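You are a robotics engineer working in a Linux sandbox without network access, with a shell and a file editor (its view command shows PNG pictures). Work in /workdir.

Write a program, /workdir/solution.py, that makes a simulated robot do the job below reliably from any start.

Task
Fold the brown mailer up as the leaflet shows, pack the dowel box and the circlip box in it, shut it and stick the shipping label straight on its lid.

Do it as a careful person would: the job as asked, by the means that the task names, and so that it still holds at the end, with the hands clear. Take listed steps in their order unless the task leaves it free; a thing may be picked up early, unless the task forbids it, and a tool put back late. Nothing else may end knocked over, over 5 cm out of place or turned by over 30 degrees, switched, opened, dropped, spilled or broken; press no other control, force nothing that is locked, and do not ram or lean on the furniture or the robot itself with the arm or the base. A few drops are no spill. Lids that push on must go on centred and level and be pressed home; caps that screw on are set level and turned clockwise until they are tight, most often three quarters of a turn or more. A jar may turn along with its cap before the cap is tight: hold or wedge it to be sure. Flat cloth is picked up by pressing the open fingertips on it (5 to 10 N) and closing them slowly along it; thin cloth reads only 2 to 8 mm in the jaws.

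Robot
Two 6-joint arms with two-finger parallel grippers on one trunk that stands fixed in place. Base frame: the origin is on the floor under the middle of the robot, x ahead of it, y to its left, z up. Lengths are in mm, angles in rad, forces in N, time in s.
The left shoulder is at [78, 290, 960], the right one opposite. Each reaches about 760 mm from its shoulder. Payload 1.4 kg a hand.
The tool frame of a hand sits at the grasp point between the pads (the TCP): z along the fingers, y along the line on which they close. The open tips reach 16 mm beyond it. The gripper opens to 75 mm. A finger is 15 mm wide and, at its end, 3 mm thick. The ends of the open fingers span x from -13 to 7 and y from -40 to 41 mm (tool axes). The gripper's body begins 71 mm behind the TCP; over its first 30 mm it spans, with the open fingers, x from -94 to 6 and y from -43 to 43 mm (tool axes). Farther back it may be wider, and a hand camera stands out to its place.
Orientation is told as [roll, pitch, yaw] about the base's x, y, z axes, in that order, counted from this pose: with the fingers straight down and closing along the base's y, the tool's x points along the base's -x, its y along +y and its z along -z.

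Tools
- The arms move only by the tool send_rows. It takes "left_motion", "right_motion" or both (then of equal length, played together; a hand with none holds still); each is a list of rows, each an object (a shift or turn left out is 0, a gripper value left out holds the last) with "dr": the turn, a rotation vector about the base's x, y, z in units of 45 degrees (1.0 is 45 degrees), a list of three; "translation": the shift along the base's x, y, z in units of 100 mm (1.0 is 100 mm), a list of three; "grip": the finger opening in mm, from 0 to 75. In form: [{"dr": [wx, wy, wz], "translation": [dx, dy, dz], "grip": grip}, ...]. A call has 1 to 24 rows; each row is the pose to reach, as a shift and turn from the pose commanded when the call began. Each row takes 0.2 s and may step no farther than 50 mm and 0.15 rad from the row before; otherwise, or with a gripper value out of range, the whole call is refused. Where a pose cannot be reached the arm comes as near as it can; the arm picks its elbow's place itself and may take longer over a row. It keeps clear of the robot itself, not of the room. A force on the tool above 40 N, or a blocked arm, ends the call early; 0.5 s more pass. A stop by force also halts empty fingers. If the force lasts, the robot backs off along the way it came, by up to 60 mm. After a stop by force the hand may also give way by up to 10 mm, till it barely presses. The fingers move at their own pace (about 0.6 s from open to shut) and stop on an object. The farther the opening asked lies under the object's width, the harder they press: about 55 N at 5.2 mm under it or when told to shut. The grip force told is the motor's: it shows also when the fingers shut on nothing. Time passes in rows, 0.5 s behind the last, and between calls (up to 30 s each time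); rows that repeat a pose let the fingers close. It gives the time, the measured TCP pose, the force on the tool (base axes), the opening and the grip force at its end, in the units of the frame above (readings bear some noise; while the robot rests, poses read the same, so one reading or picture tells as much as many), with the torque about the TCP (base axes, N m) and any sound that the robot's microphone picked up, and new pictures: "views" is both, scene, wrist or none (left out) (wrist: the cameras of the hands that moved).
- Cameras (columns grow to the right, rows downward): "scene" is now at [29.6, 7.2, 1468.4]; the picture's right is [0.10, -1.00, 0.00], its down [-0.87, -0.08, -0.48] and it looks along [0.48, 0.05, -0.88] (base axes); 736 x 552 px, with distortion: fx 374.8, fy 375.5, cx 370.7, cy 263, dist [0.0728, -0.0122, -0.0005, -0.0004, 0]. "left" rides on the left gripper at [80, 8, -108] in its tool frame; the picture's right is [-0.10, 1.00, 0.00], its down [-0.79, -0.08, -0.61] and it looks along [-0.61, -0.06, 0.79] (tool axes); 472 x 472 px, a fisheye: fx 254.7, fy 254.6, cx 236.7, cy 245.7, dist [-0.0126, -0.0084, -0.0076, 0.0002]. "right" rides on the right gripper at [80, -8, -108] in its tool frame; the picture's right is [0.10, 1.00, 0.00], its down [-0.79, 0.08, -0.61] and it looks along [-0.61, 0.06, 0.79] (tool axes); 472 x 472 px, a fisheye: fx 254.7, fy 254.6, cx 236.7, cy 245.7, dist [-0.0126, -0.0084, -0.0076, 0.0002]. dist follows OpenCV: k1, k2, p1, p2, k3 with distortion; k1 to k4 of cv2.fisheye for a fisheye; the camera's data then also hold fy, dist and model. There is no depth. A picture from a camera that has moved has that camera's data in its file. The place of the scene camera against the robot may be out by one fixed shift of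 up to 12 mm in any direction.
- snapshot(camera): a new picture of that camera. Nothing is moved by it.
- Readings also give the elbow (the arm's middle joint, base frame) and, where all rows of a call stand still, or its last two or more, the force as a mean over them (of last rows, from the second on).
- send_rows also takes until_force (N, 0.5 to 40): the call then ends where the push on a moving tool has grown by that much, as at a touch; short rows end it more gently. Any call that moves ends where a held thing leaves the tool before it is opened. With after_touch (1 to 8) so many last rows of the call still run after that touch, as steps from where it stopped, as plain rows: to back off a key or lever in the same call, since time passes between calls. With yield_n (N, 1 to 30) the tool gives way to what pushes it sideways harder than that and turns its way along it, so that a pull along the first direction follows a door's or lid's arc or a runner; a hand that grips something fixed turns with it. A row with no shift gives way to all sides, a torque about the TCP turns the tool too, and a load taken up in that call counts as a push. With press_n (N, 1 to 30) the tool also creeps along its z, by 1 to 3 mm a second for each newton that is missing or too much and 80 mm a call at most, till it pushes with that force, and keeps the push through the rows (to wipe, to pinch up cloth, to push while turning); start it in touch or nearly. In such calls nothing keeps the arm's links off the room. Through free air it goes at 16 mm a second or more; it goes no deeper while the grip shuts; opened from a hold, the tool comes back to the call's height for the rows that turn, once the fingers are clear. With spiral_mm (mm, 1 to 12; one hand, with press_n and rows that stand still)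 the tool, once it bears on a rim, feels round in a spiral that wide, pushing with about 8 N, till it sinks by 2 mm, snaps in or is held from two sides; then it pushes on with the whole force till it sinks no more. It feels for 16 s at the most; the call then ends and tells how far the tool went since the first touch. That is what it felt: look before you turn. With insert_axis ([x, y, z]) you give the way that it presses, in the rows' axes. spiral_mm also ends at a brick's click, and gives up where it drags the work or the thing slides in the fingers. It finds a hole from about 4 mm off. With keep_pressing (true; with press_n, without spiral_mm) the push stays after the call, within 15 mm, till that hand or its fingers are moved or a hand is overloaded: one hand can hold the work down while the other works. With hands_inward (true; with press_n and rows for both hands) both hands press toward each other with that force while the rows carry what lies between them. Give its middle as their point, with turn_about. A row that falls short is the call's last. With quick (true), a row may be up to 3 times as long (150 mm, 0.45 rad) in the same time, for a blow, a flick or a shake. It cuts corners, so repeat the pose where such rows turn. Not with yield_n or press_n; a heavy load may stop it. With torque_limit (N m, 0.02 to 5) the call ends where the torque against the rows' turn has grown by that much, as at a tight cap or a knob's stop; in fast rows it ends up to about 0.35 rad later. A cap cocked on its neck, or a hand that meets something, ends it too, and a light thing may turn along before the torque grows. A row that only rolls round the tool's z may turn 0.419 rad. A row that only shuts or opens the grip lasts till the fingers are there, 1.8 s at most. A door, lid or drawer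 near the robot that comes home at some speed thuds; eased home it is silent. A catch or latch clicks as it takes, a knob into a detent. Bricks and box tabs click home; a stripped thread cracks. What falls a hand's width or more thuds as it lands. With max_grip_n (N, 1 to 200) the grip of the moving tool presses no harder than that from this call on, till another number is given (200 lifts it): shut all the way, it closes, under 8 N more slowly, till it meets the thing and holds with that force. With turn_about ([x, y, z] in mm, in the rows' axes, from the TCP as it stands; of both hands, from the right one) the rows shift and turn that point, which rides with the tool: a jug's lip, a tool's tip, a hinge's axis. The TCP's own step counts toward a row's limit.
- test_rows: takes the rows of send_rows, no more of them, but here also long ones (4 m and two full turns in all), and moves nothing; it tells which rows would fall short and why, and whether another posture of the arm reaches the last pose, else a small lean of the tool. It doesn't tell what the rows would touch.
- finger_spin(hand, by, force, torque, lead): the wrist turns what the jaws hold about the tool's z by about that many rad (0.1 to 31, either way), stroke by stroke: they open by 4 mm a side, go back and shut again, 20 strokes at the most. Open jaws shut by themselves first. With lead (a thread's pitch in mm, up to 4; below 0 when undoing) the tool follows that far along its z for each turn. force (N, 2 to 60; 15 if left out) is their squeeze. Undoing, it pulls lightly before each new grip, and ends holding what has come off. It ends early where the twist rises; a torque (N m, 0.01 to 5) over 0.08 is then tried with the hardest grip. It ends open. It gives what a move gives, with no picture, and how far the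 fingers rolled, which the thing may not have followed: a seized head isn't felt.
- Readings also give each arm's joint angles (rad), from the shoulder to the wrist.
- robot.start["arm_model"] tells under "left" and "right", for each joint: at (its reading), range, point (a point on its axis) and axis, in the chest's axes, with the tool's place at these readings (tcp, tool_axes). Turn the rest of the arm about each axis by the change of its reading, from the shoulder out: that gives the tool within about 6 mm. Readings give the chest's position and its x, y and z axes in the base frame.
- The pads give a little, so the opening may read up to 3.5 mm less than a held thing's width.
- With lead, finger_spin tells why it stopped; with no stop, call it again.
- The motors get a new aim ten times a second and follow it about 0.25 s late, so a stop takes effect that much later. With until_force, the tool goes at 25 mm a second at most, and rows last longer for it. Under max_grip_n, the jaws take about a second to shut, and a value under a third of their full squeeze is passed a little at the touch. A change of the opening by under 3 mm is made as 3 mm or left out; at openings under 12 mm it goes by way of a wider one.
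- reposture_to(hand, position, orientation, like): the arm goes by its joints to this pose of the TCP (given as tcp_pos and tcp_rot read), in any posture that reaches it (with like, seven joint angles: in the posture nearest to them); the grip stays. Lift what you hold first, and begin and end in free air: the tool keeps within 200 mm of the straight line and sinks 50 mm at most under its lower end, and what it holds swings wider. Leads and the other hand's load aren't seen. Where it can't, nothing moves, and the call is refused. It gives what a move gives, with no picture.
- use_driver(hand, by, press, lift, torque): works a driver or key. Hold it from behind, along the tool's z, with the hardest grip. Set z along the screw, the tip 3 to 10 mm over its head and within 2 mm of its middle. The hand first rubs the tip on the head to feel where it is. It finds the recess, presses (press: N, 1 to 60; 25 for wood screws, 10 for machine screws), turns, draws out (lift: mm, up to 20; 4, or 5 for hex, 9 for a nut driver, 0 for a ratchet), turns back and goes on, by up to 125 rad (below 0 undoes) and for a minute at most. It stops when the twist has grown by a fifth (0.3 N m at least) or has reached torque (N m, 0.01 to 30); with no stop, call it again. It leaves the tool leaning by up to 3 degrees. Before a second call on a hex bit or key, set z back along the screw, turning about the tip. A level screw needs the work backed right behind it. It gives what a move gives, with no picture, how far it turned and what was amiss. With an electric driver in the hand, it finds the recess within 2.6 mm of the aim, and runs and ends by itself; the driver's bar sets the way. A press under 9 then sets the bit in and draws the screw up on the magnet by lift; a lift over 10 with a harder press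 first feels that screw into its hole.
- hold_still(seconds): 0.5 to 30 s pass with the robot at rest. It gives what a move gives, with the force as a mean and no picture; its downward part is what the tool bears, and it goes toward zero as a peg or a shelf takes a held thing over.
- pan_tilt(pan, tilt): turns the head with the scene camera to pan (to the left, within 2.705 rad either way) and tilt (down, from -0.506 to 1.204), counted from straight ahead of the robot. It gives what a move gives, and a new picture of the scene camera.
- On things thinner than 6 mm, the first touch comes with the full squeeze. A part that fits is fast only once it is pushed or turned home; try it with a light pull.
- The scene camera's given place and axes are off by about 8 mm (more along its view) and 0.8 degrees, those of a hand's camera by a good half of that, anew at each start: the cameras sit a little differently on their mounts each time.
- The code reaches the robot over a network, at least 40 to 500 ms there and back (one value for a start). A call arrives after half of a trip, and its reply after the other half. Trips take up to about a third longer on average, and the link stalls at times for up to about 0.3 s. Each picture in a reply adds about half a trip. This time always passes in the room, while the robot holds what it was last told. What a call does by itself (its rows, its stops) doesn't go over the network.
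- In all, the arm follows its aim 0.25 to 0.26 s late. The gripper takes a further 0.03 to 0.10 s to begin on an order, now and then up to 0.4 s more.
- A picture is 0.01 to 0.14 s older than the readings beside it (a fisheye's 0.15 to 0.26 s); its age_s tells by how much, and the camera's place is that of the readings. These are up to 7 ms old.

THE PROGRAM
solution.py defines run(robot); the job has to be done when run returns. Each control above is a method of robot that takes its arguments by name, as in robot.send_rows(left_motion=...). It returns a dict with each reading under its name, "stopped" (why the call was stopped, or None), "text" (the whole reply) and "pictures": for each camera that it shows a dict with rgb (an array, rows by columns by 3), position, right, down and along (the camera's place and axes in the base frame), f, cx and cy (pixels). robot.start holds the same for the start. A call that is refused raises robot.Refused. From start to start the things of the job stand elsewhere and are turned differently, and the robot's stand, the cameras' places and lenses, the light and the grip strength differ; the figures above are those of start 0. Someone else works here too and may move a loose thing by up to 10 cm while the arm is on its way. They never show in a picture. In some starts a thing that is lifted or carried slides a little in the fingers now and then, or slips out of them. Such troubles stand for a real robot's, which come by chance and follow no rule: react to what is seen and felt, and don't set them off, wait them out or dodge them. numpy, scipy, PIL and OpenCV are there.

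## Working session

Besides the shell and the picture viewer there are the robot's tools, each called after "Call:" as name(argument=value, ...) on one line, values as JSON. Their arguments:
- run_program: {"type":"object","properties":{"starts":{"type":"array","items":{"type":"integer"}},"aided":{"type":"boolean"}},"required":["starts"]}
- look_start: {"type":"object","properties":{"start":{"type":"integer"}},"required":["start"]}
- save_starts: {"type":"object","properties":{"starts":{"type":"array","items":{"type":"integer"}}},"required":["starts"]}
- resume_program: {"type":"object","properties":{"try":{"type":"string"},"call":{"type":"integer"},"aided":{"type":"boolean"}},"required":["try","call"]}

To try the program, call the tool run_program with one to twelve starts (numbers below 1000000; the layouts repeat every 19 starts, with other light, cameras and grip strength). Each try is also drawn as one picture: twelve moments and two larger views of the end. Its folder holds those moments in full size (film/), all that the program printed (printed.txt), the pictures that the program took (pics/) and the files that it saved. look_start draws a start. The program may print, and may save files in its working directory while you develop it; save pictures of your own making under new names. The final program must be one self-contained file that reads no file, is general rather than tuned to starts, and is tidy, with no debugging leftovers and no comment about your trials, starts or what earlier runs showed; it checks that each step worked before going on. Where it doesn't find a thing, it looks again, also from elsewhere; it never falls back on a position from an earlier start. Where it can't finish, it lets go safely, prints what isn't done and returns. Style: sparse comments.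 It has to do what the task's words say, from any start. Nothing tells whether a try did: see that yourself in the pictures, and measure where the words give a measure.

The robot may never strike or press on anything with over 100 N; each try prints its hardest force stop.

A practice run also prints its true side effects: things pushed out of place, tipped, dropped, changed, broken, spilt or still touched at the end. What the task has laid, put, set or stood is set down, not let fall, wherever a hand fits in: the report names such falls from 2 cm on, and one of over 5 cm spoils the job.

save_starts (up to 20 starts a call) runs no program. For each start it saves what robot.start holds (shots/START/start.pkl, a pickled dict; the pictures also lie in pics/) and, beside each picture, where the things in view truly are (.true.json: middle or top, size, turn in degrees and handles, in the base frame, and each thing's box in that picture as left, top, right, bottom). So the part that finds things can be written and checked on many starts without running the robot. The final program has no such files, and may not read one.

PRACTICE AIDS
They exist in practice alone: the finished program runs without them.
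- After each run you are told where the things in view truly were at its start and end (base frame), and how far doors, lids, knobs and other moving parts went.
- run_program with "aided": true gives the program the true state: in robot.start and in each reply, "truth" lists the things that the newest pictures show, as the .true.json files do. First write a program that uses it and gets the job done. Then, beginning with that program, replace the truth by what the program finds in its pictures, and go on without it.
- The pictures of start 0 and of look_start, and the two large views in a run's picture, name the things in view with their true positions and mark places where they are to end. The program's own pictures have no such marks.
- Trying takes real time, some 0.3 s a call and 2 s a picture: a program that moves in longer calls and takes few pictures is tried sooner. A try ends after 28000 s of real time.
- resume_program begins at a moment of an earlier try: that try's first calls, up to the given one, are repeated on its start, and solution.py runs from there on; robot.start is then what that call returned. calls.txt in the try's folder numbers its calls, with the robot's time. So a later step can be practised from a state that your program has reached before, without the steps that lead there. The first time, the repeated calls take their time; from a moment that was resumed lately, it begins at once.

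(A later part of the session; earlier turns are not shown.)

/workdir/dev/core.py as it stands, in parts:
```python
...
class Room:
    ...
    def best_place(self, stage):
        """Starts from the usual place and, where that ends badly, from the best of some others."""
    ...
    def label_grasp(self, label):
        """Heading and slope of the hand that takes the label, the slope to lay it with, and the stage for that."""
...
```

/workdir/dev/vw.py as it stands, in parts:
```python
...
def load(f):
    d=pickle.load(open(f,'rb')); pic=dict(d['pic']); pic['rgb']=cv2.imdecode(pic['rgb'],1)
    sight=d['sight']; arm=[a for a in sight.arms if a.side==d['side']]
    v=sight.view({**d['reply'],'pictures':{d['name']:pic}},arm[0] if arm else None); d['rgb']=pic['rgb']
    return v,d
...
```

```bash
cd /workdir && cat src/h_plan.py; cat dev/wrap.py | head -150
```

```text
# ---------------------------------------------------------------- planning

FLOOR_CORNERS = cuboid((-88, 88), (-54, 54), [0])
STANDING = {'front': 86, 'back': 80, 'lid': -30}
STANDING_SIZES = ((0, (180, 112, 66)), (85, (260, 60, 160)), (115, (150, 50, 205)))
DRAG_SPOTS = [vec(x * side, y, CARD) for side in SIDES
              for x, y in ((0, -80), (0, 170), (0, 225), (125, 10), (165, 0), (95, -82), (95, 85), (65, 170))]


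def for_hand(side, *paths):
    return [(side, way) for path in paths for way in path]


class Stage:
    """What a stretch of the work asks of the mailer's place: ways, room for the card, table under some points."""

    def __init__(self, ways, folds=(), supported=FLOOR_CORNERS, usual=(380, 0, -90)):
        self.ways, self.supported, self.usual = ways, supported, vec(*usual)
        self.card = apply(inverse(planar((0, 0, 0))), np.vstack(Mailer((0, 0, 0), folds).outlines(1))[::3])

    def placed(self, place):
        T = planar(place)
        return [(side, way.placed(T, side)) for side, way in self.ways]


def side_folds(side, outer=90, top=88, inner=91):
    return {('outer', side): outer, ('top', side): top, ('inner', side): inner}


def ear_folds(angle, sides=SIDES):
    return {(ear, side): angle for ear in EARS for side in sides}


@cache
def front_stage(first):
    ways = (for_hand(first, FRONT_HOOK.ways, TIP_FLOOR[::3], PINCH_FRONT[:1], LOWER_FLOOR[::3], FRONT_OVER[-1:])
            + for_hand(-first, [PRESS_BACK, PRESS_FLOOR], CLEAR_OF_BACK))
    return Stage(ways, supported=[*FLOOR_CORNERS, (52 * first, -119, 0)], usual=(352, -52 * first, 22 * first - 90))


@cache
def back_stage(first):
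    ways = for_hand(first, [by_front_wall(88)]) + for_hand(-first, reach_for_wing(42, 0)[:2], BACK_OVER[::2], BACK_BACK[-1:])
    return Stage(ways, {'front': 89, 'back': 42}, usual=(360, -40 * first, 15 * first - 90))


@cache
def ear_stage():
    paths = [path[1::2] for end in EARS.values() for path in ear_paths(end, 80)] + [[by_front_wall(88)]]
    return Stage(for_hand(RIGHT, *paths) + for_hand(LEFT, *paths), STANDING)


@cache
def side_stage(side, first):
    ways = for_hand(side, SIDE_HOOK.ways, CURL[::2], [PINCH_SIDE], RAISE_SIDE[::2], LEAVE_SIDE[-1:], BEHIND_SIDE,
                    ROLL_OVER[::3], [SEAT_SIDE[1], SEAT_SIDE[-1], by_front_wall(93)])
    ways += for_hand(-side, [*reach_for_lid(74, -30), LID_GRIP.way(-25)] if first else [by_front_wall(93)])
    folds = {**STANDING, **ear_folds(85), **({} if first else side_folds(-side))}
    return Stage(ways, folds, [*FLOOR_CORNERS, (240 * side, 8, 0)])


def closing_stage(heading, slope):
    packing = [box_grasp(size).placed(planar(place, CARD)) for size, _, place in BOXES.values()]
    labelling = [laying(43, heading, slope), *leaving_label(heading, slope)[::2]]
    ways = for_hand(RIGHT, packing, WINGS[RIGHT][0], WINGS[RIGHT][1][2::3], REACH_TUCK, SWEEP_TUCK[::3],
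                    STEER_DOWN[::4], [PRESS_LID, dab(0, 25)])
    ways += for_hand(LEFT, reach_for_lid(90, -27), WINGS[LEFT][0], WINGS[LEFT][1][2::3], LEAVE_HALF[1:], REACH_BACK,
                     [BACKSTOP], [way.placed(np.eye(4), LEFT) for way in labelling])
    return Stage(ways, {**STANDING, **ear_folds(90), **side_folds(RIGHT), **side_folds(LEFT)}, usual=(388, 10, -96))


class Room:
    """What stands on the table, and the choice of places and ways that keep clear of it."""

    def __init__(self, arms, table, leaflet, label):
        self.arms, (self.front, self.right), self.leaflet, self.places = arms, table, leaflet, {}
        self.feeder = Block((*apply(label.frame, (0, 31, 0))[:2], label.place[2]), (120, 144, FEEDER_TOP), np.eye(4))

    def solids(self, ways):
        """For each hand: its joints at its ways, and points on the hand and forearm."""
        for side, arm in self.arms.items():
            poses = np.array([way.pose for other, way in ways if other == side])
            if len(poses):
                q = arm.joints_for(poses)
                yield q, np.concatenate(arm.solids(q + arm.error[3:9], 50)[:-1], 1)

    def strain(self, ways, blocks=None):
        """Shortfalls of joint room and of clearance; one is slight."""
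        parts = []
        for q, points in self.solids(ways):
            parts += [(11 - joint_room(q)) / 4, (50 - np.degrees(q[:, 2])) / 9,
                      (35 - CHEST_PLATE.distance(points).min(1)) / 7]
            parts += [(28 - block.distance(points).min(1)) / 8
                      for block in ([self.leaflet, self.feeder] if blocks is None else blocks)]
        return np.maximum(np.concatenate(parts), 0)

    def inside(self, points):
        return np.minimum(points[..., 0] - self.front, points[..., 1] - self.right)

    def misfit(self, place, stage):
        card = apply(planar(place), stage.card)
        clear = [block.distance(card).min() for block in (self.leaflet, self.feeder)]
        clear.append(self.inside(apply(planar(place), stage.supported)).min())
        return np.r_[self.strain(stage.placed(place)), np.maximum(22 - vec(*clear), 0) / 4,
                     (place - stage.usual) / (60, 60, 10)]

    def cost(self, place, stage):
        return float((self.misfit(place, stage) ** 2).sum())

    def suits(self, place, goal, stage):
        off = abs(wrapped(goal - place))
        return (off < (7, 7, 2.5)).all() or (off < (25, 25, 7)).all() and (
            self.cost(place, stage) < self.cost(goal, stage) + 3)

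    def best_place(self, stage):
        """Starts from the usual place and, where that ends badly, from the best of some others."""
        def refined(place):
            return least_squares(self.misfit, place, x_scale=(10, 10, 2), args=(stage,), max_nfev=25).x

        def cost(place):
            return self.cost(place, stage)

        if stage not in self.places:
            places = [refined(stage.usual)]
            if cost(places[0]) > 10:
                others = sorted(stage.usual + cuboid((-60, -20, 20), range(-160, 81, 40), (-15, 0, 15)), key=cost)
                places += map(refined, others[:3])
            self.places[stage] = min(places, key=cost)
        return self.places[stage]

    def label_grasp(self, label):
        """Heading and slope of the hand that takes the label, the slope to lay it with, and the stage for that."""
        options = []
        for heading in range(-40, 51, 10):
            def taking(slope):
                ways = [way.placed(label.frame) for way in taking_label(heading, slope)]
                return (self.strain(for_hand(LEFT, ways), [self.leaflet]) ** 2).sum() + ((slope - 26) / 5) ** 2

            take = min(range(18, 41, 2), key=taking)
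            for lay in (30, 38):
                stage = closing_stage(heading, lay)
                cost = taking(take) + self.cost(self.best_place(stage), stage) + (heading / 30) ** 2 + lay / 16
                options.append((cost, heading, take, lay, stage))
        return min(options, key=lambda option: option[0])[1:]

    def swept(self, stages, places):
        """Points low over the table that the mailer or a hand will pass."""
        points = []
        for stage, place in zip(stages, places):
            points += [apply(planar(place), stage.card)]
            points += [solid.reshape(-1, 3) for _, solid in self.solids(stage.placed(place))]
        points = np.vstack(points)
        return points[points[:, 2] < TABLE + 45]

    def grasp_cost(self, box, grasp, others):
        ways = [grasp.placed(box.frame).but(height * UP) for height in (0, 35, 70, 100)]
        return float((self.strain(for_hand(RIGHT, ways), [self.leaflet, self.feeder, *others]) ** 2).sum() / 2)

    def best_grasp(self, box, others, pitches=(PACKING_PITCH,)):
        """Its cost, the box turned to suit it, and the grasp."""
        options = product((box, box.changed(by=(0, 0, 180))), [box_grasp(box.size, pitch) for pitch in pitches])
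        return min(((self.grasp_cost(*option, others), *option) for option in options), key=lambda option: option[0])

    def pull(self, box):
        """Shut fingers, leaning toward the shoulder, get behind a far box and draw it nearer."""
        toward = box.frame[:3, 3] - self.arms[RIGHT].base
        heading = np.degrees(np.arctan2(toward[1], toward[0]))
        T = planar((*box.place[:2], heading - 90))
        depth = apply(inverse(T), box.outlines()[0])[:, 1].max()
        way = Way((0, depth + 16, 5), hand(90, 0, -38), (-3, 0, 15), 0, pace=10)
        nearer = np.hypot(*toward[:2]) - 490
        return [way.but(by).placed(T) for by in (35 * UP, TCP, (0, -16 - nearer, 0), (0, -nearer, 35))]

    def parking(self, box, grasp, others, swept):
        """A near place for a box out of the way, from which it can be packed."""
        tree, options = cKDTree(swept[:, :2]), []
        for x, y, yaw in product(range(200, 700, 20), range(-500, -80, 20), (90, 135, 180, 225)):
            spot = box.changed(by=vec(x, y, yaw) - box.place)
            rim = spot.outlines()[0][::4]
            clear = min(tree.query(rim[:, :2])[0].min() - 10, self.inside(rim).min() + 15,
                        *(block.distance(rim).min() for block in (self.leaflet, *others)))
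            options.append((max(35 - clear, 0) + np.linalg.norm((spot.place - box.place)[:2]) / 60, spot))
        options.sort(key=lambda option: option[0])
        return min(options[:120], key=lambda option: option[0] + self.grasp_cost(option[1], grasp, others)
                   + self.best_grasp(option[1], others)[0])[1]

    def drag_stroke(self, place, goal):
        """Ways for both hands that press on the blank and slide it toward the goal; they slip by a third."""
        def stroke(side, spot, end):
            middle = apply(planar(place), (0, 60, 0))
            angle, move = wrapped(end - place)[2], apply(planar(end), (0, 60, 0)) - middle
            points = [middle + move * t + rz(angle * t) @ (apply(planar(place), spot) - middle)
                      for t in np.linspace(0, 1.45, 5)]
            turn = rz(-90) @ hand(50 * side, -20)
            return pushing([Way(point, turn, grip=0, force=-6 * UP, pace=14) for point in points], 3)

        far = max(np.linalg.norm(apply(planar(goal), spot) - apply(planar(place), spot)) for spot in DRAG_SPOTS[3::8])
        end = between(place, goal, 1 / np.ceil(far / 65))
        options = []
        for spots in permutations(DRAG_SPOTS[:8] + DRAG_SPOTS[11:], 2):
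            paths = {side: stroke(side, spot, end) for side, spot in zip(SIDES, spots)}
            apart = min((b.point - a.point)[1] for a, b in zip(*paths.values()))
            if apart > 150:
                ways = [(side, way) for side in SIDES for way in paths[side][::4]]
                edge = min(self.inside(way.point) for _, way in ways)
                middle = np.linalg.norm(np.mean(spots, 0)[:2] - (0, 50))
                cost = ((self.strain(ways) ** 2).sum() + max(20 - edge, 0) + (max(220 - apart, 0) / 40) ** 2
                        + (middle / 40) ** 2 + (max(abs(spot[0]) for spot in spots) > 150))
                options.append((cost, paths))
        return min(options, key=lambda option: option[0])[1], end


def between(place, goal, t):
    """A place on the way to the goal, turning about the middle of the blank."""
    yaw = place[2] + wrapped(goal[2] - place[2]) * t
    middle = apply(planar(place), (0, 60, 0)) * (1 - t) + apply(planar(goal), (0, 60, 0)) * t
    return vec(*(middle - rz(yaw) @ (0, 60, 0))[:2], yaw)


# development wrapper: logs, truth comparison, state pickles for resuming
import sys,os,glob,pickle,time,inspect,json,types
import numpy as np, cv2
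here=os.path.dirname(os.path.abspath(__file__))
import core
from core import *
np.set_printoptions(precision=0,suppress=True,linewidth=200)
CFG=json.load(open('/workdir/dev/cfg.json'))
class S: n=0; A={}; M=None; things={}; out=None; job=None; t0=time.time()
def log(*a):
    print(S.n,*a,file=S.out,flush=True)
def short(n): return ''.join(w[0] for w in n.split()[2:]) if n.count(' ')>2 else 'lid'
def where():
    return '/'.join(f.function for f in inspect.stack(0)[::-1] if f.filename.endswith('core.py') and f.function not in('move','send','call','<lambda>','<listcomp>','<dictcomp>'))[-46:]
def truth_line():
    o=''
    if S.M is not None: o+='M%.0f,%.0f,%.0f'%tuple(S.M[:3])+(' z%.0f t%s'%tuple(S.M[3:]) if S.M[3]>742.5 else '')
    ch={k:v for k,v in S.A.items() if abs(v-S.P.get(k,0))>CFG.get('step',2.5)}; S.P.update(ch)
    return o+' '+' '.join(f'{k}={v:.0f}' for k,v in ch.items())
S.P={}
_call=Body.call
def call(self,control,**k):
    r=_call(self,control,**k); S.n+=1
    pickle.dump((S.n,control,{**{a:b for a,b in r.items() if a!='arm_model'},'pictures':{c:{**p,'rgb':cv2.imencode('.png',np.asarray(p['rgb']))[1]} for c,p in r['pictures'].items()}}),S.rep); S.rep.flush()
    print(S.n,*key(r),file=S.keys,flush=True)
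    for t in r.get('truth',[]):
        if 'now' in t: S.A[short(t['name'])]=t['now']
        elif t['name']=='brown mailer': S.M=(*t['centre'][:2],t['yaw'],t['centre'][2],t['tilt'])
        elif 'centre' in t: S.things[t['name']]=t
    odd=[l for l in r['text'].split('\n') if l and not l.startswith(('time_s','left_','right_','chest','head','stops so far','left joints','right joints'))]
    if odd and control in('send_rows','hold_still'): log('!!',' | '.join(odd)[:230])
    return r
Body.call=call
_move=Body.move
def move(self,paths,wait=0,share=0.7):
    try: _move(self,paths,wait,share)
    finally:
        w=where(); o=w
        if not w.endswith('travel'):
            R=S.job.mailer.frame[:3,:3] if S.job.mailer else np.eye(3)
            for side,p in paths.items():
                P=apply(inverse(S.job.mailer.frame),p[-1].point)
                o+=f" {'R' if side>0 else 'L'}{P} lag{R.T@self.lag(side,p[-1])} f{R.T@self.reading(side,'force')} g{self.gap(side):.1f}"
            log(o,truth_line())
Body.move=move
_view=Job.view
def view(self,side=None):
    v=_view(self,side); name=self.body.arms[side].name if side else 'scene'
    pic=dict(v.lens); pic['rgb']=cv2.imencode('.png',np.asarray(pic['rgb']))[1]
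    r={k:x for k,x in self.body.reply.items() if k not in('pictures','arm_model')}
    pickle.dump(dict(pic=pic,name=name,reply=r,side=side,sight=self.sight,mailer=self.mailer,A=dict(S.A),M=S.M,things=dict(S.things),where=where()),open(f'v{S.n:03d}{name[0]}.pkl','wb'))
    return v
Job.view=view
NAMES={'front':'fw','back':'bw','lid':'lid','tuck':'tf'}
for s,c in((1,'r'),(-1,'l')): NAMES.update({('outer',s):c+'ow',('top',s):c+'wt',('inner',s):c+'iw',('front ear',s):c+'fe',('back ear',s):c+'be',('wing',s):c+'lw'})
_fit=core.fit_shape
def fit(views,shape,doubts=(),reach=14):
    m,share=_fit(views,shape,doubts,reach); o=f'  fit {shape.ink} {m.place} share {share:.2f}'
    if shape.ink=='card' and S.M is not None:
        e=wrapped(m.place-S.M[:3]); o+=' err %.1f,%.1f,%.1f '%tuple(e)+' '.join(f'{NAMES[k]}={m.folds[k]:.0f}({S.A.get(NAMES[k],0):.0f})' for k in dict(doubts))
    for n,ink in(('dowel box','green'),('circlip box','blue'),('shipping label','paper')):
        if shape.ink==ink and n in S.things:
            t=S.things[n]; c=m.frame[:3,3]; o+=' err %.1f,%.1f,%.1f'%(c[0]-t['centre'][0],c[1]-t['centre'][1],wrapped(np.degrees(np.arctan2(m.frame[1,0],m.frame[0,0]))-t['yaw'],180))
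    log(o,f'[{len(views)}]'); return m,share
core.fit_shape=fit
_lk=core.likeness
def lk(v,m):
    x=_lk(v,m)
    if 'shut_lid' in where() or 'label_on' in where(): log('  like',m.folds.get('lid'),m.folds.get('tuck'),round(x))
    return x
core.likeness=lk
_look=Job.look
def look(self,*a,**k):
    if CFG.get('wrist') and not getattr(S,'dry',0):
        for side in self.body.holds: self.view(side)
    return _look(self,*a,**k)
Job.look=look
def key(r): return np.r_[r['left_joint angles'],r['right_joint angles'],r['time_s']*.001]
class Proxy:
    def __init__(s,robot,replies): s.robot,s.replies,s.Refused=robot,replies,robot.Refused
    def __getattr__(s,name):
        def f(**k):
            if s.replies:
                n,c,r=s.replies.pop(0); assert c==name,(n,c,name)
                if not s.replies: log('-- live from here')
                return {**r,'pictures':{c:{**p,'rgb':cv2.imdecode(p['rgb'],1)} for c,p in r['pictures'].items()}}
            return getattr(s.robot,name)(**k)
        return f
def stream(f):
    with open(f,'rb') as h:
        while True:
            try: yield pickle.load(h)
            except EOFError: return
def variant():
    for k in range(99):
        try: os.mkdir(f'/tmp/variant/{k}'); return k
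        except FileExistsError: pass
def run(robot):
    S.out=open('log.txt','w'); S.rep=open('replies.pkl','wb'); S.keys=open('keys.txt','w'); job=S.job=Job(robot); begin=0
    if CFG.get('patch'): exec(open(CFG['patch']).read(),globals())
    if robot.start['time_s']>0:
        best=(9,None,0); want=key(robot.start)
        for d in sorted(glob.glob('/workdir/runs/*'))[::-1][:40]:
            cand=[(abs(np.loadtxt(f)-want).max(),d,pickle.load(open(f[:-3]+'pkl','rb'))['n']) for f in glob.glob(d+'/state*.key') if abs(np.loadtxt(f)-want).max()<1e-3]
            if os.path.exists(d+'/keys.txt') and os.path.getsize(d+'/keys.txt'):
                K=np.loadtxt(d+'/keys.txt',ndmin=2); e=abs(K[:,1:]-want).max(1); cand.append((e.min(),d,int(K[e.argmin(),0])))
            for c in cand:
                if c[0]<best[0]-1e-7: best=c
        _,d,n=best
        st=max((s for s in (pickle.load(open(f,'rb')) for f in sorted(glob.glob(d+'/state*.pkl'))) if s['n']<=n),key=lambda s:(s['n'],s['step']))
        robot=Proxy(robot,[x for x in stream(d+'/replies.pkl') if st['n']<x[0]<=n] if n>st['n'] else [])
        job=S.job=st['job']; job.body.robot=robot; begin=st['step']; S.n=st['n']; S.A,S.M,S.things=st['truth']
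        log('restored',best); globals().get('restored',lambda job:None)(job)
    for i,(name,step) in list(enumerate(job.steps()))[begin:CFG.get('until',99)]:
        job.body.robot=None; rep=job.body.reply; job.body.reply={**rep,'pictures':{}}
        pickle.dump(dict(job=job,step=i,n=S.n,truth=(S.A,S.M,S.things)),open(f'state{i:02d}.pkl','wb')); np.savetxt(f'state{i:02d}.key',key(rep)); job.body.robot=robot
        log('==',i,name,'t=%.0f real=%.0f'%(rep['time_s'],time.time()-S.t0))
        try: step()
        except (Unfinished,robot.Refused) as e:
            log('FAILED',e); print('FAILED',i,name,e,'call',S.n)
            if not getattr(S,'dry',0):
                for side in (None,1,-1): job.view(side)
            return
    log('== end',' '.join(f'{k}={v:.0f}' for k,v in S.A.items()),{k:(t['centre'],t.get('yaw'),t.get('tilt')) for k,t in S.things.items() if 'lead' not in k},'t=%.0f real=%.0f'%(job.body.reply['time_s'],time.time()-S.t0)); print('end')
```

```bash
cd /workdir && awk '/== 5/,0' runs/094_start36/log.txt | tail -42 | cut -c1-220
```

```text
134 == 5 the ears t=332 real=565
136 fold_ears/carry R[ 11. -12.  42.] lag[0. 4. 3.] f[-0. -0.  1.] g2.5 M376,-61,-83 bw=78
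137 fold_ears/carry R[ 11. -15.  42.] lag[-1.  7.  2.] f[-0.  0.  3.] g2.5 M377,-61,-83 
138   fit card [366. -64. -85.] share 0.54 err -11.4,-3.1,-1.7  [1]
139 fold_ears/carry/renew_hold R[ 52. -55.  42.] lag[-1. -5. -1.] f[-1. -1. 13.] g2.5 M377,-61,-83 
141 fold_ears/fold_ear L[-54.  35.  12.] lag[-14.   7.  -4.] f[-3. -2.  1.] g0.0 M375,-74,-88 lbe=115
143 fold_ears/fold_ear L[-100.    5.   85.] lag[ 1. -1. -3.] f[ 2.  2. -1.] g0.0 M375,-74,-88 bw=72 lbe=68
145   fit card [364. -76. -89.] share 0.81 err -11.5,-1.9,-0.8 bw=73(72) lid=-32(-30) [1]
145   fit card [364. -76. -89.] share 0.87 err -11.5,-2.0,-0.8 lbe=71(68) bw=73(72) lid=-33(-30) [1]
147 fold_ears/fold_ear L[-54. -35.  12.] lag[-0. -3.  0.] f[0. 1. 1.] g0.0 M375,-74,-87 lfe=156
149 fold_ears/fold_ear L[-100.   -5.   85.] lag[ 0. -1. -3.] f[ 1.  2. -0.] g0.0 M375,-73,-87 lfe=90
151   fit card [363. -76. -88.] share 0.89 err -11.7,-2.5,-1.4 bw=73(72) lid=-32(-30) [1]
151   fit card [363. -76. -88.] share 0.89 err -11.7,-2.5,-1.4 lfe=90(90) bw=73(72) lid=-32(-30) [1]
153 fold_ears/take_front L[-52. -55.  42.] lag[-0. -0.  2.] f[-0. -0.  0.] g34.0 M375,-73,-87 
154 fold_ears/take_front/pinch L[-52. -55.  42.] lag[-0.  0.  1.] f[-2. -0.  3.] g2.5 M375,-73,-87 
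155 old_ears/take_front/hold_front/hold/renew_hold L[-52. -55.  42.] lag[-2. -0. -1.] f[-3. -1. 15.] g2.5 M375,-73,-87 
156 fold_ears/take_front/hand_over/release R[ 52. -55.  87.] lag[-0. -2. -1.] f[ 1. -1. -1.] g27.4 M375,-73,-87 
158   fit card [363. -76. -88.] share 0.89 err -11.7,-2.7,-1.0  [1]
160 fold_ears/fold_ear R[54. 36. 14.] lag[5. 5. 0.] f[ 1. -2.  0.] g0.0 M376,-72,-86 rbe=153 bw=78
162 fold_ears/fold_ear R[100.  15.  90.] lag[ 0. -4. -4.] f[-1. -2. -1.] g0.0 M376,-72,-86 rbe=88
164   fit card [364. -75. -87.] share 0.88 err -12.1,-3.4,-1.5 bw=77(76) lid=-34(-30) [1]
164   fit card [364. -75. -87.] share 0.88 err -12.1,-3.2,-1.5 rbe=88(88) bw=77(76) lid=-33(-30) [1]
166 fold_ears/fold_ear R[ 54. -35.  12.] lag[ 2. -4. -2.] f[ 1. -2. -0.] g0.0 M376,-72,-86 rfe=158
168 fold_ears/fold_ear R[100.  -5.  85.] lag[-2. -3. -4.] f[-0. -1. -1.] g0.0 M376,-72,-86 rfe=91
170   fit card [364. -75. -87.] share 0.89 err -11.6,-3.1,-1.2 bw=76(76) lid=-34(-30) [1]
170   fit card [364. -75. -87.] share 0.89 err -11.6,-3.0,-1.2 rfe=90(91) bw=76(76) lid=-34(-30) [1]
170 == 6 one side t=424 real=731
172 first_side/carry L[ 105. -105.   42.] lag[1. 0. 2.] f[-2.  0. -0.] g2.5 M330,-243,-96 
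173 first_side/carry L[ 105. -105.   42.] lag[ 0. -0.  1.] f[-2. -1.  1.] g2.5 M330,-243,-96 
174   fit card [311. 114. -99.] share 0.00 err -18.5,-2.6,-3.1  [1]
174   fit card [ 207.  238. -117.] share 0.00 err -122.5,121.4,-21.1  [1]
174 FAILED the mailer is not seen as it should be
```

```bash
cd /workdir && awk '/== 8/,0' runs/094_start24/log.txt | cut -c1-220; ls runs/094_start24
```

```text
223 == 8 packing t=533 real=888
225 pack/carry R[ 66. -64.  42.] lag[ 1. -2. -3.] f[0. 2. 2.] g2.5 M404,-5,-88 
226 pack/carry R[ 65. -62.  42.] lag[ 2. -3. -2.] f[-0.  0.  2.] g2.5 M404,-5,-88 
227   fit card [406.  -5. -89.] share 0.69 err 2.0,0.5,-1.0  [1]
228 pack/carry/renew_hold R[ 52. -52.  42.] lag[ 7.  4. -4.] f[ 4.  1. 14.] g2.5 M403,-5,-88 
230 pack/carry R[ 58. -44.  42.] lag[ 2.  2. -3.] f[-0. -0.  1.] g2.5 M407,-7,-89 
231 pack/carry R[ 56. -46.  42.] lag[ 3.  3. -3.] f[0. 1. 1.] g2.5 M408,-7,-89 
232   fit card [411.  -6. -90.] share 0.69 err 2.6,0.9,-0.8  [1]
233 pack/carry/renew_hold R[ 52. -52.  42.] lag[ 7.  4. -4.] f[ 2. -0. 13.] g2.5 M408,-7,-89 
234 pack/release R[ 52. -52.  87.] lag[ 2. -3. -5.] f[-0.  0. -2.] g27.6 M405,-5,-89 
236   fit card [414.  -5. -89.] share 0.96 err 8.7,0.2,-0.2 lid=-28(-25) [1]
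237   fit green [ 537. -177.   60.] share 0.66 err 6.3,-0.3,0.4 [1]
240   fit green [ 540. -177.  240.] share 1.00 err 9.0,-0.3,-0.1 [1]
241 pack/pack_box/stage_box/pick_box R[180. 120.   6.] lag[ 1. -2.  2.] f[0. 0. 1.] g72.0 M383,32,-109 z769 t31 
242 pack/pack_box/stage_box/pick_box R[180. 122.   5.] lag[ 1. -4.  3.] f[-0. -2.  0.] g48.9 M414,26,-110 z792 t70 lid=-23
243 pack/pack_box/stage_box/pick_box R[180. 120.  46.] lag[ 0. -7. -9.] f[ 1. -0. -2.] g48.9 M404,29,-110 z787 t58 
245 pack/pack_box/stage_box/put_box R[215.  16.  46.] lag[-1. -5. -5.] f[-0.  0. -1.] g48.9 M415,26,-114 z793 t75 
246   fit green [ 2.  2. -3.] share 0.64 err 3.5,-3.7,-2.9 [1]
247 pack/pack_box/stage_box/put_box R[216.  22.   6.] lag[-1. -4.  3.] f[ 1. -2.  5.] g48.9 M415,26,-114 z793 t75 
248 pack/pack_box/stage_box/put_box R[216.  22.   6.] lag[-1. -3.  1.] f[-0. -1.  1.] g69.9 M415,26,-114 z793 t75 
249 pack/pack_box/stage_box/put_box R[216.  22.  46.] lag[-0. -4. -3.] f[ 0. -1. -1.] g69.9 M415,26,-114 z793 t75 
251   fit green [ 444. -218.    0.] share 1.00 err 9.1,0.1,-0.6 [1]
254   fit green [ 442. -220.  180.] share 0.99 err 7.5,-2.2,-0.5 [1]
255 pack/pack_box/pick_box R[216.  19.   6.] lag[-1. -3. -0.] f[1. 0. 1.] g71.8 M415,26,-114 z793 t75 
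256 pack/pack_box/pick_box R[216.  21.   6.] lag[-1. -5. -1.] f[-1. -1.  0.] g49.0 M415,26,-114 z793 t75 
257 pack/pack_box/pick_box R[216.  19.  46.] lag[-0. -7. -7.] f[-1. -0. -1.] g49.0 M415,26,-114 z793 t75 
258   fit card [422.  23. -87.] share 0.11 err 7.0,-3.2,27.0 lid=-15(-22) [1]
258   fit card [474. -27. -54.] share 0.13 err 59.5,-52.8,60.4 lid=-4(-22) [1]
258 FAILED the mailer is not seen as it should be
calls.txt
film
film.png
keys.txt
log.txt
pics
printed.txt
replies.pkl
solution.py
state00.key
state00.pkl
state01.key
state01.pkl
state02.key
state02.pkl
state03.key
state03.pkl
state04.key
state04.pkl
state05.key
state05.pkl
state06.key
state06.pkl
state07.key
state07.pkl
state08.key
state08.pkl
v003s.pkl
v006r.pkl
v007l.pkl
v010r.pkl
v011l.pkl
v014r.pkl
v015l.pkl
v018r.pkl
v019l.pkl
v022r.pkl
v023l.pkl
v025s.pkl
v029s.pkl
v030s.pkl
v035s.pkl
v038r.pkl
v044r.pkl
v049s.pkl
v052r.pkl
v054s.pkl
v057r.pkl
v062s.pkl
v066s.pkl
v068s.pkl
v072s.pkl
v073s.pkl
v076r.pkl
v077l.pkl
v080r.pkl
v081l.pkl
v086s.pkl
v096s.pkl
v103s.pkl
v108s.pkl
v112s.pkl
v122s.pkl
v126s.pkl
v133s.pkl
v139s.pkl
v146s.pkl
v152s.pkl
v158s.pkl
v162s.pkl
v171s.pkl
v180s.pkl
v191s.pkl
v198s.pkl
v202s.pkl
v212s.pkl
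v223s.pkl
v227s.pkl
v232s.pkl
v236s.pkl
v237s.pkl
v240r.pkl
v246r.pkl
v251s.pkl
v254r.pkl
v258s.pkl
v259s.pkl
v260r.pkl
v261l.pkl
```

```bash
cd /workdir && cat src/a_geometry.py | sed -n 1,166p; cat dev/vw.py | head -40; cat dev/tr.py
```

```text
"""Folds a die-cut mailer, packs two boxes in it, shuts it and labels it.

Lengths are in mm, forces in N and angles in degrees (joint angles in rad).
The mailer's frame lies on the table under the middle of its floor, with X to
its right, Y toward its lid and Z up. Hand paths are written for the right hand
in that frame and mirrored for the left one.
"""
import re
from contextlib import suppress
from copy import copy
from functools import cache
from itertools import permutations, product

import cv2
import numpy as np
from scipy.ndimage import map_coordinates
from scipy.optimize import least_squares, lsq_linear
from scipy.spatial import cKDTree
from scipy.spatial.transform import Rotation

TABLE = 740.0
RIGHT, LEFT = 1, -1
SIDES = (RIGHT, LEFT)
UP = np.array([0, 0, 1.0])


class Unfinished(Exception):
    """A step that could not be completed."""


class Stopped(Unfinished):
    """A hand met more force than the robot allows, also when it went slowly."""


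# ---------------------------------------------------------------- geometry

def vec(*values):
    return np.array(values, float)


def sind(angle):
    return np.sin(np.radians(angle))


def cosd(angle):
    return np.cos(np.radians(angle))


def wrapped(angle, period=360):
    return (angle + period / 2) % period - period / 2


def axis_turn(i, j, angle):
    R = np.zeros(np.shape(angle) + (3, 3))
    R[..., 3 - i - j, 3 - i - j] = 1
    R[..., i, i] = R[..., j, j] = cosd(angle)
    R[..., j, i] = sind(angle)
    R[..., i, j] = -R[..., j, i]
    return R


def rx(angle):
    return axis_turn(1, 2, angle)


def ry(angle):
    return axis_turn(2, 0, angle)


def rz(angle):
    return axis_turn(0, 1, angle)


def rotation(vector):
    return cv2.Rodrigues(np.array(vector, float))[0]


def rotvec(R):
    return Rotation.from_matrix(R).as_rotvec()


def frame(R=np.eye(3), p=(0, 0, 0)):
    T = np.zeros(np.shape(R)[:-2] + (4, 4))
    T[..., :3, :3] = R
    T[..., :3, 3] = p
    T[..., 3, 3] = 1
    return T


def shift(*p):
    return frame(p=p)


def nudge(error):
    return frame(rotation(error[3:]), error[:3])


def planar(place, z=TABLE):
    """Frame of a place (x, y, yaw), or of an array of places."""
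    place = np.asarray(place, float)
    return frame(rz(place[..., 2]), place * [1, 1, 0] + [0, 0, z])


def inverse(T):
    return frame(T[:3, :3].T, -T[:3, :3].T @ T[:3, 3])


def apply(T, points):
    points = np.asarray(points, float)
    if points.ndim == 1:
        return T[..., :3, :3] @ points + T[..., :3, 3]
    return points @ np.swapaxes(T[..., :3, :3], -1, -2) + T[..., None, :3, 3]


def difference(A, B):
    return np.r_[B[:3, 3] - A[:3, 3], rotvec(B[:3, :3] @ A[:3, :3].T)]


def blend(A, B, t):
    d = difference(A, B) * t
    return frame(rotation(d[3:]) @ A[:3, :3], A[:3, 3] + d[:3])


def along_outline(corners, spacing):
    corners = np.array(corners, float)
    return np.vstack([np.linspace(a, b, int(np.linalg.norm(b - a) / spacing) + 1, endpoint=False)
                      for a, b in zip(corners, np.roll(corners, -1, 0))])


def cuboid(xs, ys, zs):
    return np.array(list(product(xs, ys, zs)), float)


def cylinder(a, b, radius, rings=3):
    axis = vec(*b) - vec(*a)
    u, v = np.linalg.svd(axis[None])[2][1:]
    ring = [radius * (u * cosd(t) + v * sind(t)) for t in range(0, 360, 45)]
    return np.vstack([centre + ring for centre in np.linspace(a, b, rings)])


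class Block:
    """A cuboid that stands on a plane; ink names the colour by which it shows."""

    folds = {}

    def __init__(self, place, size, plane=shift(0, 0, TABLE), ink=None):
        self.place, self.size, self.plane, self.ink = vec(*place), vec(*size), plane, ink

    @property
    def frame(self):
        return self.plane @ planar(self.place, 0)

    def changed(self, folds=(), by=(0, 0, 0)):
        return Block(self.place + by, self.size, self.plane, self.ink)

    def distance(self, points):
        out = abs(apply(inverse(self.frame), points) - (0, 0, self.size[2] / 2)) - self.size / 2
        return np.linalg.norm(np.maximum(out, 0), axis=-1) + np.minimum(out.max(-1), 0)

    def outlines(self, layers=2):
        x, y, z = self.size
        corners = cuboid((-x / 2, x / 2), (-y / 2, y / 2), (0, z))
        faces = ((1, 3, 7, 5), (0, 1, 3, 2), (4, 5, 7, 6), (0, 1, 5, 4), (2, 3, 7, 6))
        return [apply(self.frame, along_outline(corners[list(face)], 4)) for face in faces[:5 if z else 1]]


import sys; sys.path.insert(0,'/workdir/dev')
import pickle,glob,numpy as np,cv2,copy
from core import *
np.set_printoptions(precision=1,suppress=True,linewidth=200)
NAMES={'front':'fw','back':'bw','lid':'lid','tuck':'tf'}
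for s,c in((1,'r'),(-1,'l')): NAMES.update({('outer',s):c+'ow',('top',s):c+'wt',('inner',s):c+'iw',('front ear',s):c+'fe',('back ear',s):c+'be',('wing',s):c+'lw'})
def load(f):
    d=pickle.load(open(f,'rb')); pic=dict(d['pic']); pic['rgb']=cv2.imdecode(pic['rgb'],1)
    sight=d['sight']; arm=[a for a in sight.arms if a.side==d['side']]
    v=sight.view({**d['reply'],'pictures':{d['name']:pic}},arm[0] if arm else None); d['rgb']=pic['rgb']
    return v,d
def draw(v,d,shapes=(),zoom=1,crop=None):
    im=cv2.resize(d['rgb'][...,::-1].copy(),None,fx=zoom,fy=zoom,interpolation=cv2.INTER_CUBIC)
    for sh in shapes:
        for o in sh.outlines(1): cv2.polylines(im,[np.round(((v.project(o)+.5)*zoom-.5)*8).astype(np.int32)],True,(0,0,255),1,cv2.LINE_AA,3)
    if crop: x0,y0,x1,y1=[int(c*zoom) for c in crop]; im=im[y0:y1,x0:x1]
    return im
if __name__=='__main__':
    # vw.py out zoom file[:x0,y0,x1,y1][+] ...
    ims=[]
    for a in sys.argv[3:]:
        plus=a.endswith('+'); a=a.rstrip('+'); f,*c=a.split(':'); v,d=load(glob.glob('/workdir/runs/'+f+'*')[0])
        ims.append(draw(v,d,[d['mailer']] if plus else [],float(sys.argv[2]),list(map(int,c[0].split(','))) if c else None))
    h=max(i.shape[0] for i in ims); cv2.imwrite(sys.argv[1],np.hstack([np.pad(i,((0,h-i.shape[0]),(0,4),(0,0))) for i in ims]))
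import sys,pickle
def short(n): return ''.join(w[0] for w in n.split()[2:]) if n.count(' ')>2 else 'lid'
def stream(f):
    with open(f,'rb') as h:
        while True:
            try: yield pickle.load(h)
            except EOFError: return
run,a,b,*keys=sys.argv[1:]
for n,c,r in stream(f'/workdir/runs/{run}/replies.pkl'):
    if int(a)<=n<=int(b) and c=='send_rows':
        A={short(t['name']):t['now'] for t in r.get('truth',[]) if 'now' in t}
        M=[t for t in r.get('truth',[]) if t['name']=='brown mailer']
        print(n,'t=%.1f'%r['time_s'],M and (M[0]['centre'],M[0]['yaw'],M[0]['tilt']),' '.join(f'{k}={A[k]:.1f}' for k in keys if k in A))
```

```bash
cd /workdir && grep -n "wrapped(" src/*.py | cut -c1-170; python dev/tr.py 094_start24 234 243 lid rlw; python dev/vw.py /tmp/a.png 1 094_start24/v237s 094_start24/v240r 094_start24/v251s
```

```text
src/a_geometry.py:49:def wrapped(angle, period=360):
src/d_vision.py:247:    yaw = wrapped(np.degrees(np.arctan2(*(b - a)[::-1])) + 90, 180)
src/h_plan.py:111:        off = abs(wrapped(goal - place))
src/h_plan.py:191:            angle, move = wrapped(end - place)[2], apply(planar(end), (0, 60, 0)) - middle
src/h_plan.py:215:    yaw = place[2] + wrapped(goal[2] - place[2]) * t
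src/i_job.py:111:            places = np.linspace(self.mailer.place, self.mailer.place + wrapped(goal - self.mailer.place), 6)
src/i_job.py:191:            turn = wrapped(stages[0].usual[2] - self.mailer.place[2])
src/i_job.py:296:            near = (abs(wrapped(goal - self.mailer.place)) < (20, 20, 7)).all()
src/i_job.py:297:            if near and (abs(wrapped(self.mailer.place - before)) < (3, 3, 1)).all():
234 t=552.0 ([405.0, -5.0, 741.0], -89.0, 0) lid=-25.4 rlw=-1.2
235 t=556.3 ([405.0, -5.0, 741.0], -89.0, 0) 
238 t=561.0 ([404.0, -4.0, 741.0], -89.0, 0) lid=-25.4 rlw=-1.1
241 t=564.7 ([383.0, 32.0, 769.0], -109.0, 31) lid=-27.1 rlw=-1.5
242 t=566.3 ([414.0, 26.0, 792.0], -110.0, 70) lid=-23.4 rlw=0.7
243 t=567.6 ([404.0, 29.0, 787.0], -110.0, 58) lid=-23.4 rlw=0.7
```

View /tmp/a.png

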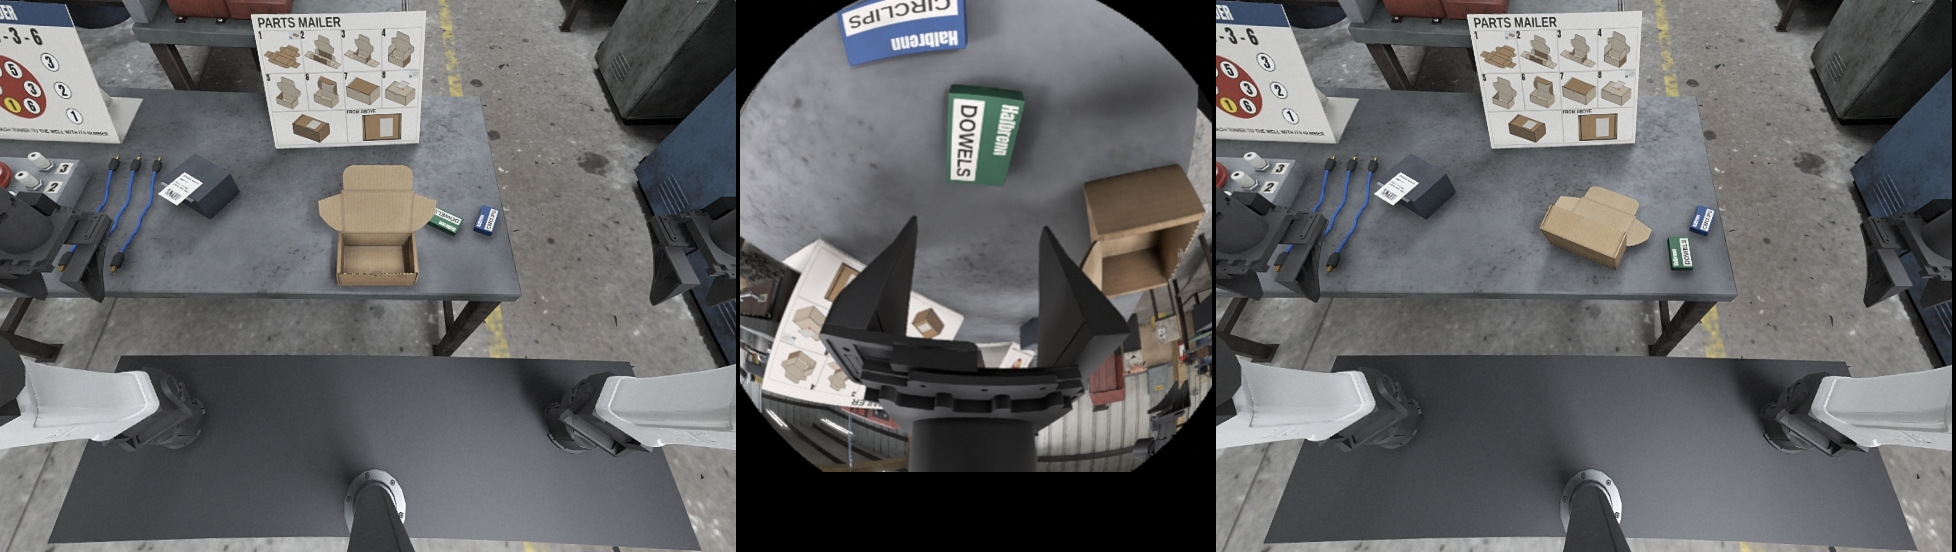

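```bash
cd /workdir && sed -n '/== 0/,/== 3/p' runs/094_start24/log.txt | cut -c1-200 | head -70; python - <<'E'
import sys; sys.path.insert(0,'dev')
import pickle,numpy as np
from core import *
np.set_printoptions(precision=1,suppress=True)
st=pickle.load(open('runs/094_start24/state08.pkl','rb')); job=st['job']
print(job.label_grasp[:3], job.room.best_place(job.label_grasp[-1]), job.mailer.place, job.room.front, job.room.right)
print({k:b.place for k,b in job.boxes.items()})
def stream(f):
    with open(f,'rb') as h:
        while True:
            try: yield pickle.load(h)
            except EOFError: return
last={}
for n,c,r in stream('runs/094_start24/replies.pkl'):
    for t in r.get('truth',[]):
        if t['name'] in('dowel box','circlip box'):
            p=np.r_[t['centre'],t['yaw']]
            if t['name'] not in last or abs(p-last[t['name']]).max()>4: print(n,t['name'],p); last[t['name']]=p
E
```

```text
0 == 0 finding the things t=0 real=0
3   fit card [ 467.   97. -106.] share 0.59 err 7.3,-8.0,-0.6  [1]
23   fit paper [ 577.  468. -122.] share 0.99 err 11.3,1.8,-0.3 [1]
23   fit green [ 637. -117.  -35.] share 0.95 err 8.1,0.6,0.1 [1]
23   fit blue [ 609. -224.   79.] share 0.62 err 8.9,0.3,-1.2 [1]
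23 == 1 making room t=29 real=205
25   fit blue [ 609. -224.   79.] share 0.61 err 8.9,0.3,-1.3 [1]
27 clear_table/stage_box R[286. 209.  40.] lag[ 2. -1. -4.] f[ 0. -1. -0.] g0.0 M460,105,-105 
29   fit blue [ 549. -239.  -80.] share 0.75 err 7.7,-0.8,3.1 [1]
30   fit green [ 637. -117.  -35.] share 0.94 err 8.1,0.8,0.3 [1]
33 clear_table/stage_box R[199. 176.  40.] lag[ 0. -1. -4.] f[ 1. -0. -0.] g0.0 M460,105,-105 
35   fit green [ 531. -148.  -41.] share 0.92 err 9.4,-0.2,-0.3 [1]
38   fit green [ 529. -151.  139.] share 0.99 err 7.4,-3.1,-0.4 [1]
39 clear_table/stage_box/pick_box R[228. 120.   6.] lag[1. 0. 3.] f[-0.  0.  0.] g72.0 M460,105,-105 
40 clear_table/stage_box/pick_box R[228. 120.   4.] lag[1. 1. 6.] f[ 1. -2.  1.] g48.9 M460,105,-105 
41 clear_table/stage_box/pick_box R[228. 120.  46.] lag[ 3. -4. -5.] f[ 0.  0. -1.] g48.9 M460,105,-105 
43 clear_table/stage_box/put_box R[227. 194.  46.] lag[ 1. -3. -0.] f[ 0. -1. -0.] g48.9 M460,105,-105 
44   fit green [ 5.  2. -3.] share 0.53 err 10.0,-8.0,-3.5 [1]
45 clear_table/stage_box/put_box R[222. 198.   6.] lag[ 2. -3.  3.] f[ 0. -2.  3.] g48.9 M460,105,-105 
46 clear_table/stage_box/put_box R[222. 198.   6.] lag[ 1. -1.  0.] f[ 1. -1.  0.] g69.9 M460,105,-105 
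47 clear_table/stage_box/put_box R[222. 198.  46.] lag[ 1. -3. -6.] f[ 2. -3. -1.] g69.9 M460,105,-105 
49   fit green [ 599. -156.   44.] share 0.91 err 6.6,0.1,-0.8 [1]
52   fit green [ 594. -164.  204.] share 0.14 err 2.4,-8.2,-21.0 [1]
54   fit green [ 599. -156.   44.] share 0.90 err 6.8,0.3,-1.1 [1]
57   fit green [ 585. -167.  220.] share 0.38 err -7.4,-10.7,-5.3 [1]
58 clear_table/stage_box/pick_box R[238. 180.   6.] lag[-4. -1. 26.] f[ 2. -5.  6.] g71.8 M460,105,-105 
59 clear_table/stage_box/pick_box R[240. 180. -12.] lag[-5.  4. 24.] f[ 1. -2.  6.] g0.0 M460,105,-105 
60 clear_table/stage_box/pick_box R[238. 180.  81.] lag[ 2. -1. -3.] f[ 1. -3. -1.] g74.8 M460,105,-105 
62   fit green [ 634. -146.   51.] share 0.87 err 6.5,0.9,-0.8 [1]
64 clear_table/stage_box R[219. 192.  40.] lag[ 2. -3. -5.] f[ 1. -1. -1.] g0.0 M460,105,-105 
66   fit green [ 529. -174.   53.] share 0.84 err 7.5,1.0,-0.3 [1]
66 == 2 bringing the mailer within reach t=168 real=326
68   fit card [ 469.  106. -105.] share 0.97 err 8.7,0.6,-0.3  [1]
70 drag_blank R[145.  12.  28.] lag[ 1. -0. -6.] f[ 0.  0. -0.] g0.0 L[-85. -22.  28.] lag[-2. -1. -4.] f[-0. -0. -1.] g0.0 M413,89,-113 
72   fit card [ 422.   89. -113.] share 0.99 err 9.3,-0.0,0.3  [1]
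81 == 3 the front wall t=193 real=354
(30, 26, 30) [416.1 -13.  -91.9] [422.1   6.9 -85.9] 340.81250388880073 -338.276296231179
{'dowel box': array([ 529.5, -174. ,   52.7]), 'circlip box': array([ 548.7, -238.8,  -79.9])}
1 dowel box [ 629. -118.  748.  -35.]
1 circlip box [ 600. -224.  749. -100.]
27 circlip box [ 541. -238.  749.  -83.]
33 dowel box [ 522. -148.  748.  -41.]
41 dowel box [ 516. -152.  780.  -41.]
42 dowel box [ 585. -158.  785.   45.]
45 dowel box [ 592. -156.  749.   45.]
58 dowel box [ 598. -157.  748.   45.]
59 dowel box [ 626. -146.  748.   51.]
64 dowel box [ 522. -175.  748.   53.]
64 circlip box [ 513. -258.  749.  -48.]
129 dowel box [ 527. -174.  748.   54.]
160 dowel box [ 531. -177.  748.   60.]
160 circlip box [ 533. -285.  749.  -24.]
243 dowel box [ 525. -176.  777.   60.]
244 dowel box [ 429. -218.  781.    1.]
247 dowel box [ 435. -218.  749.    1.]
257 dowel box [ 432. -219.  782.    1.]
```

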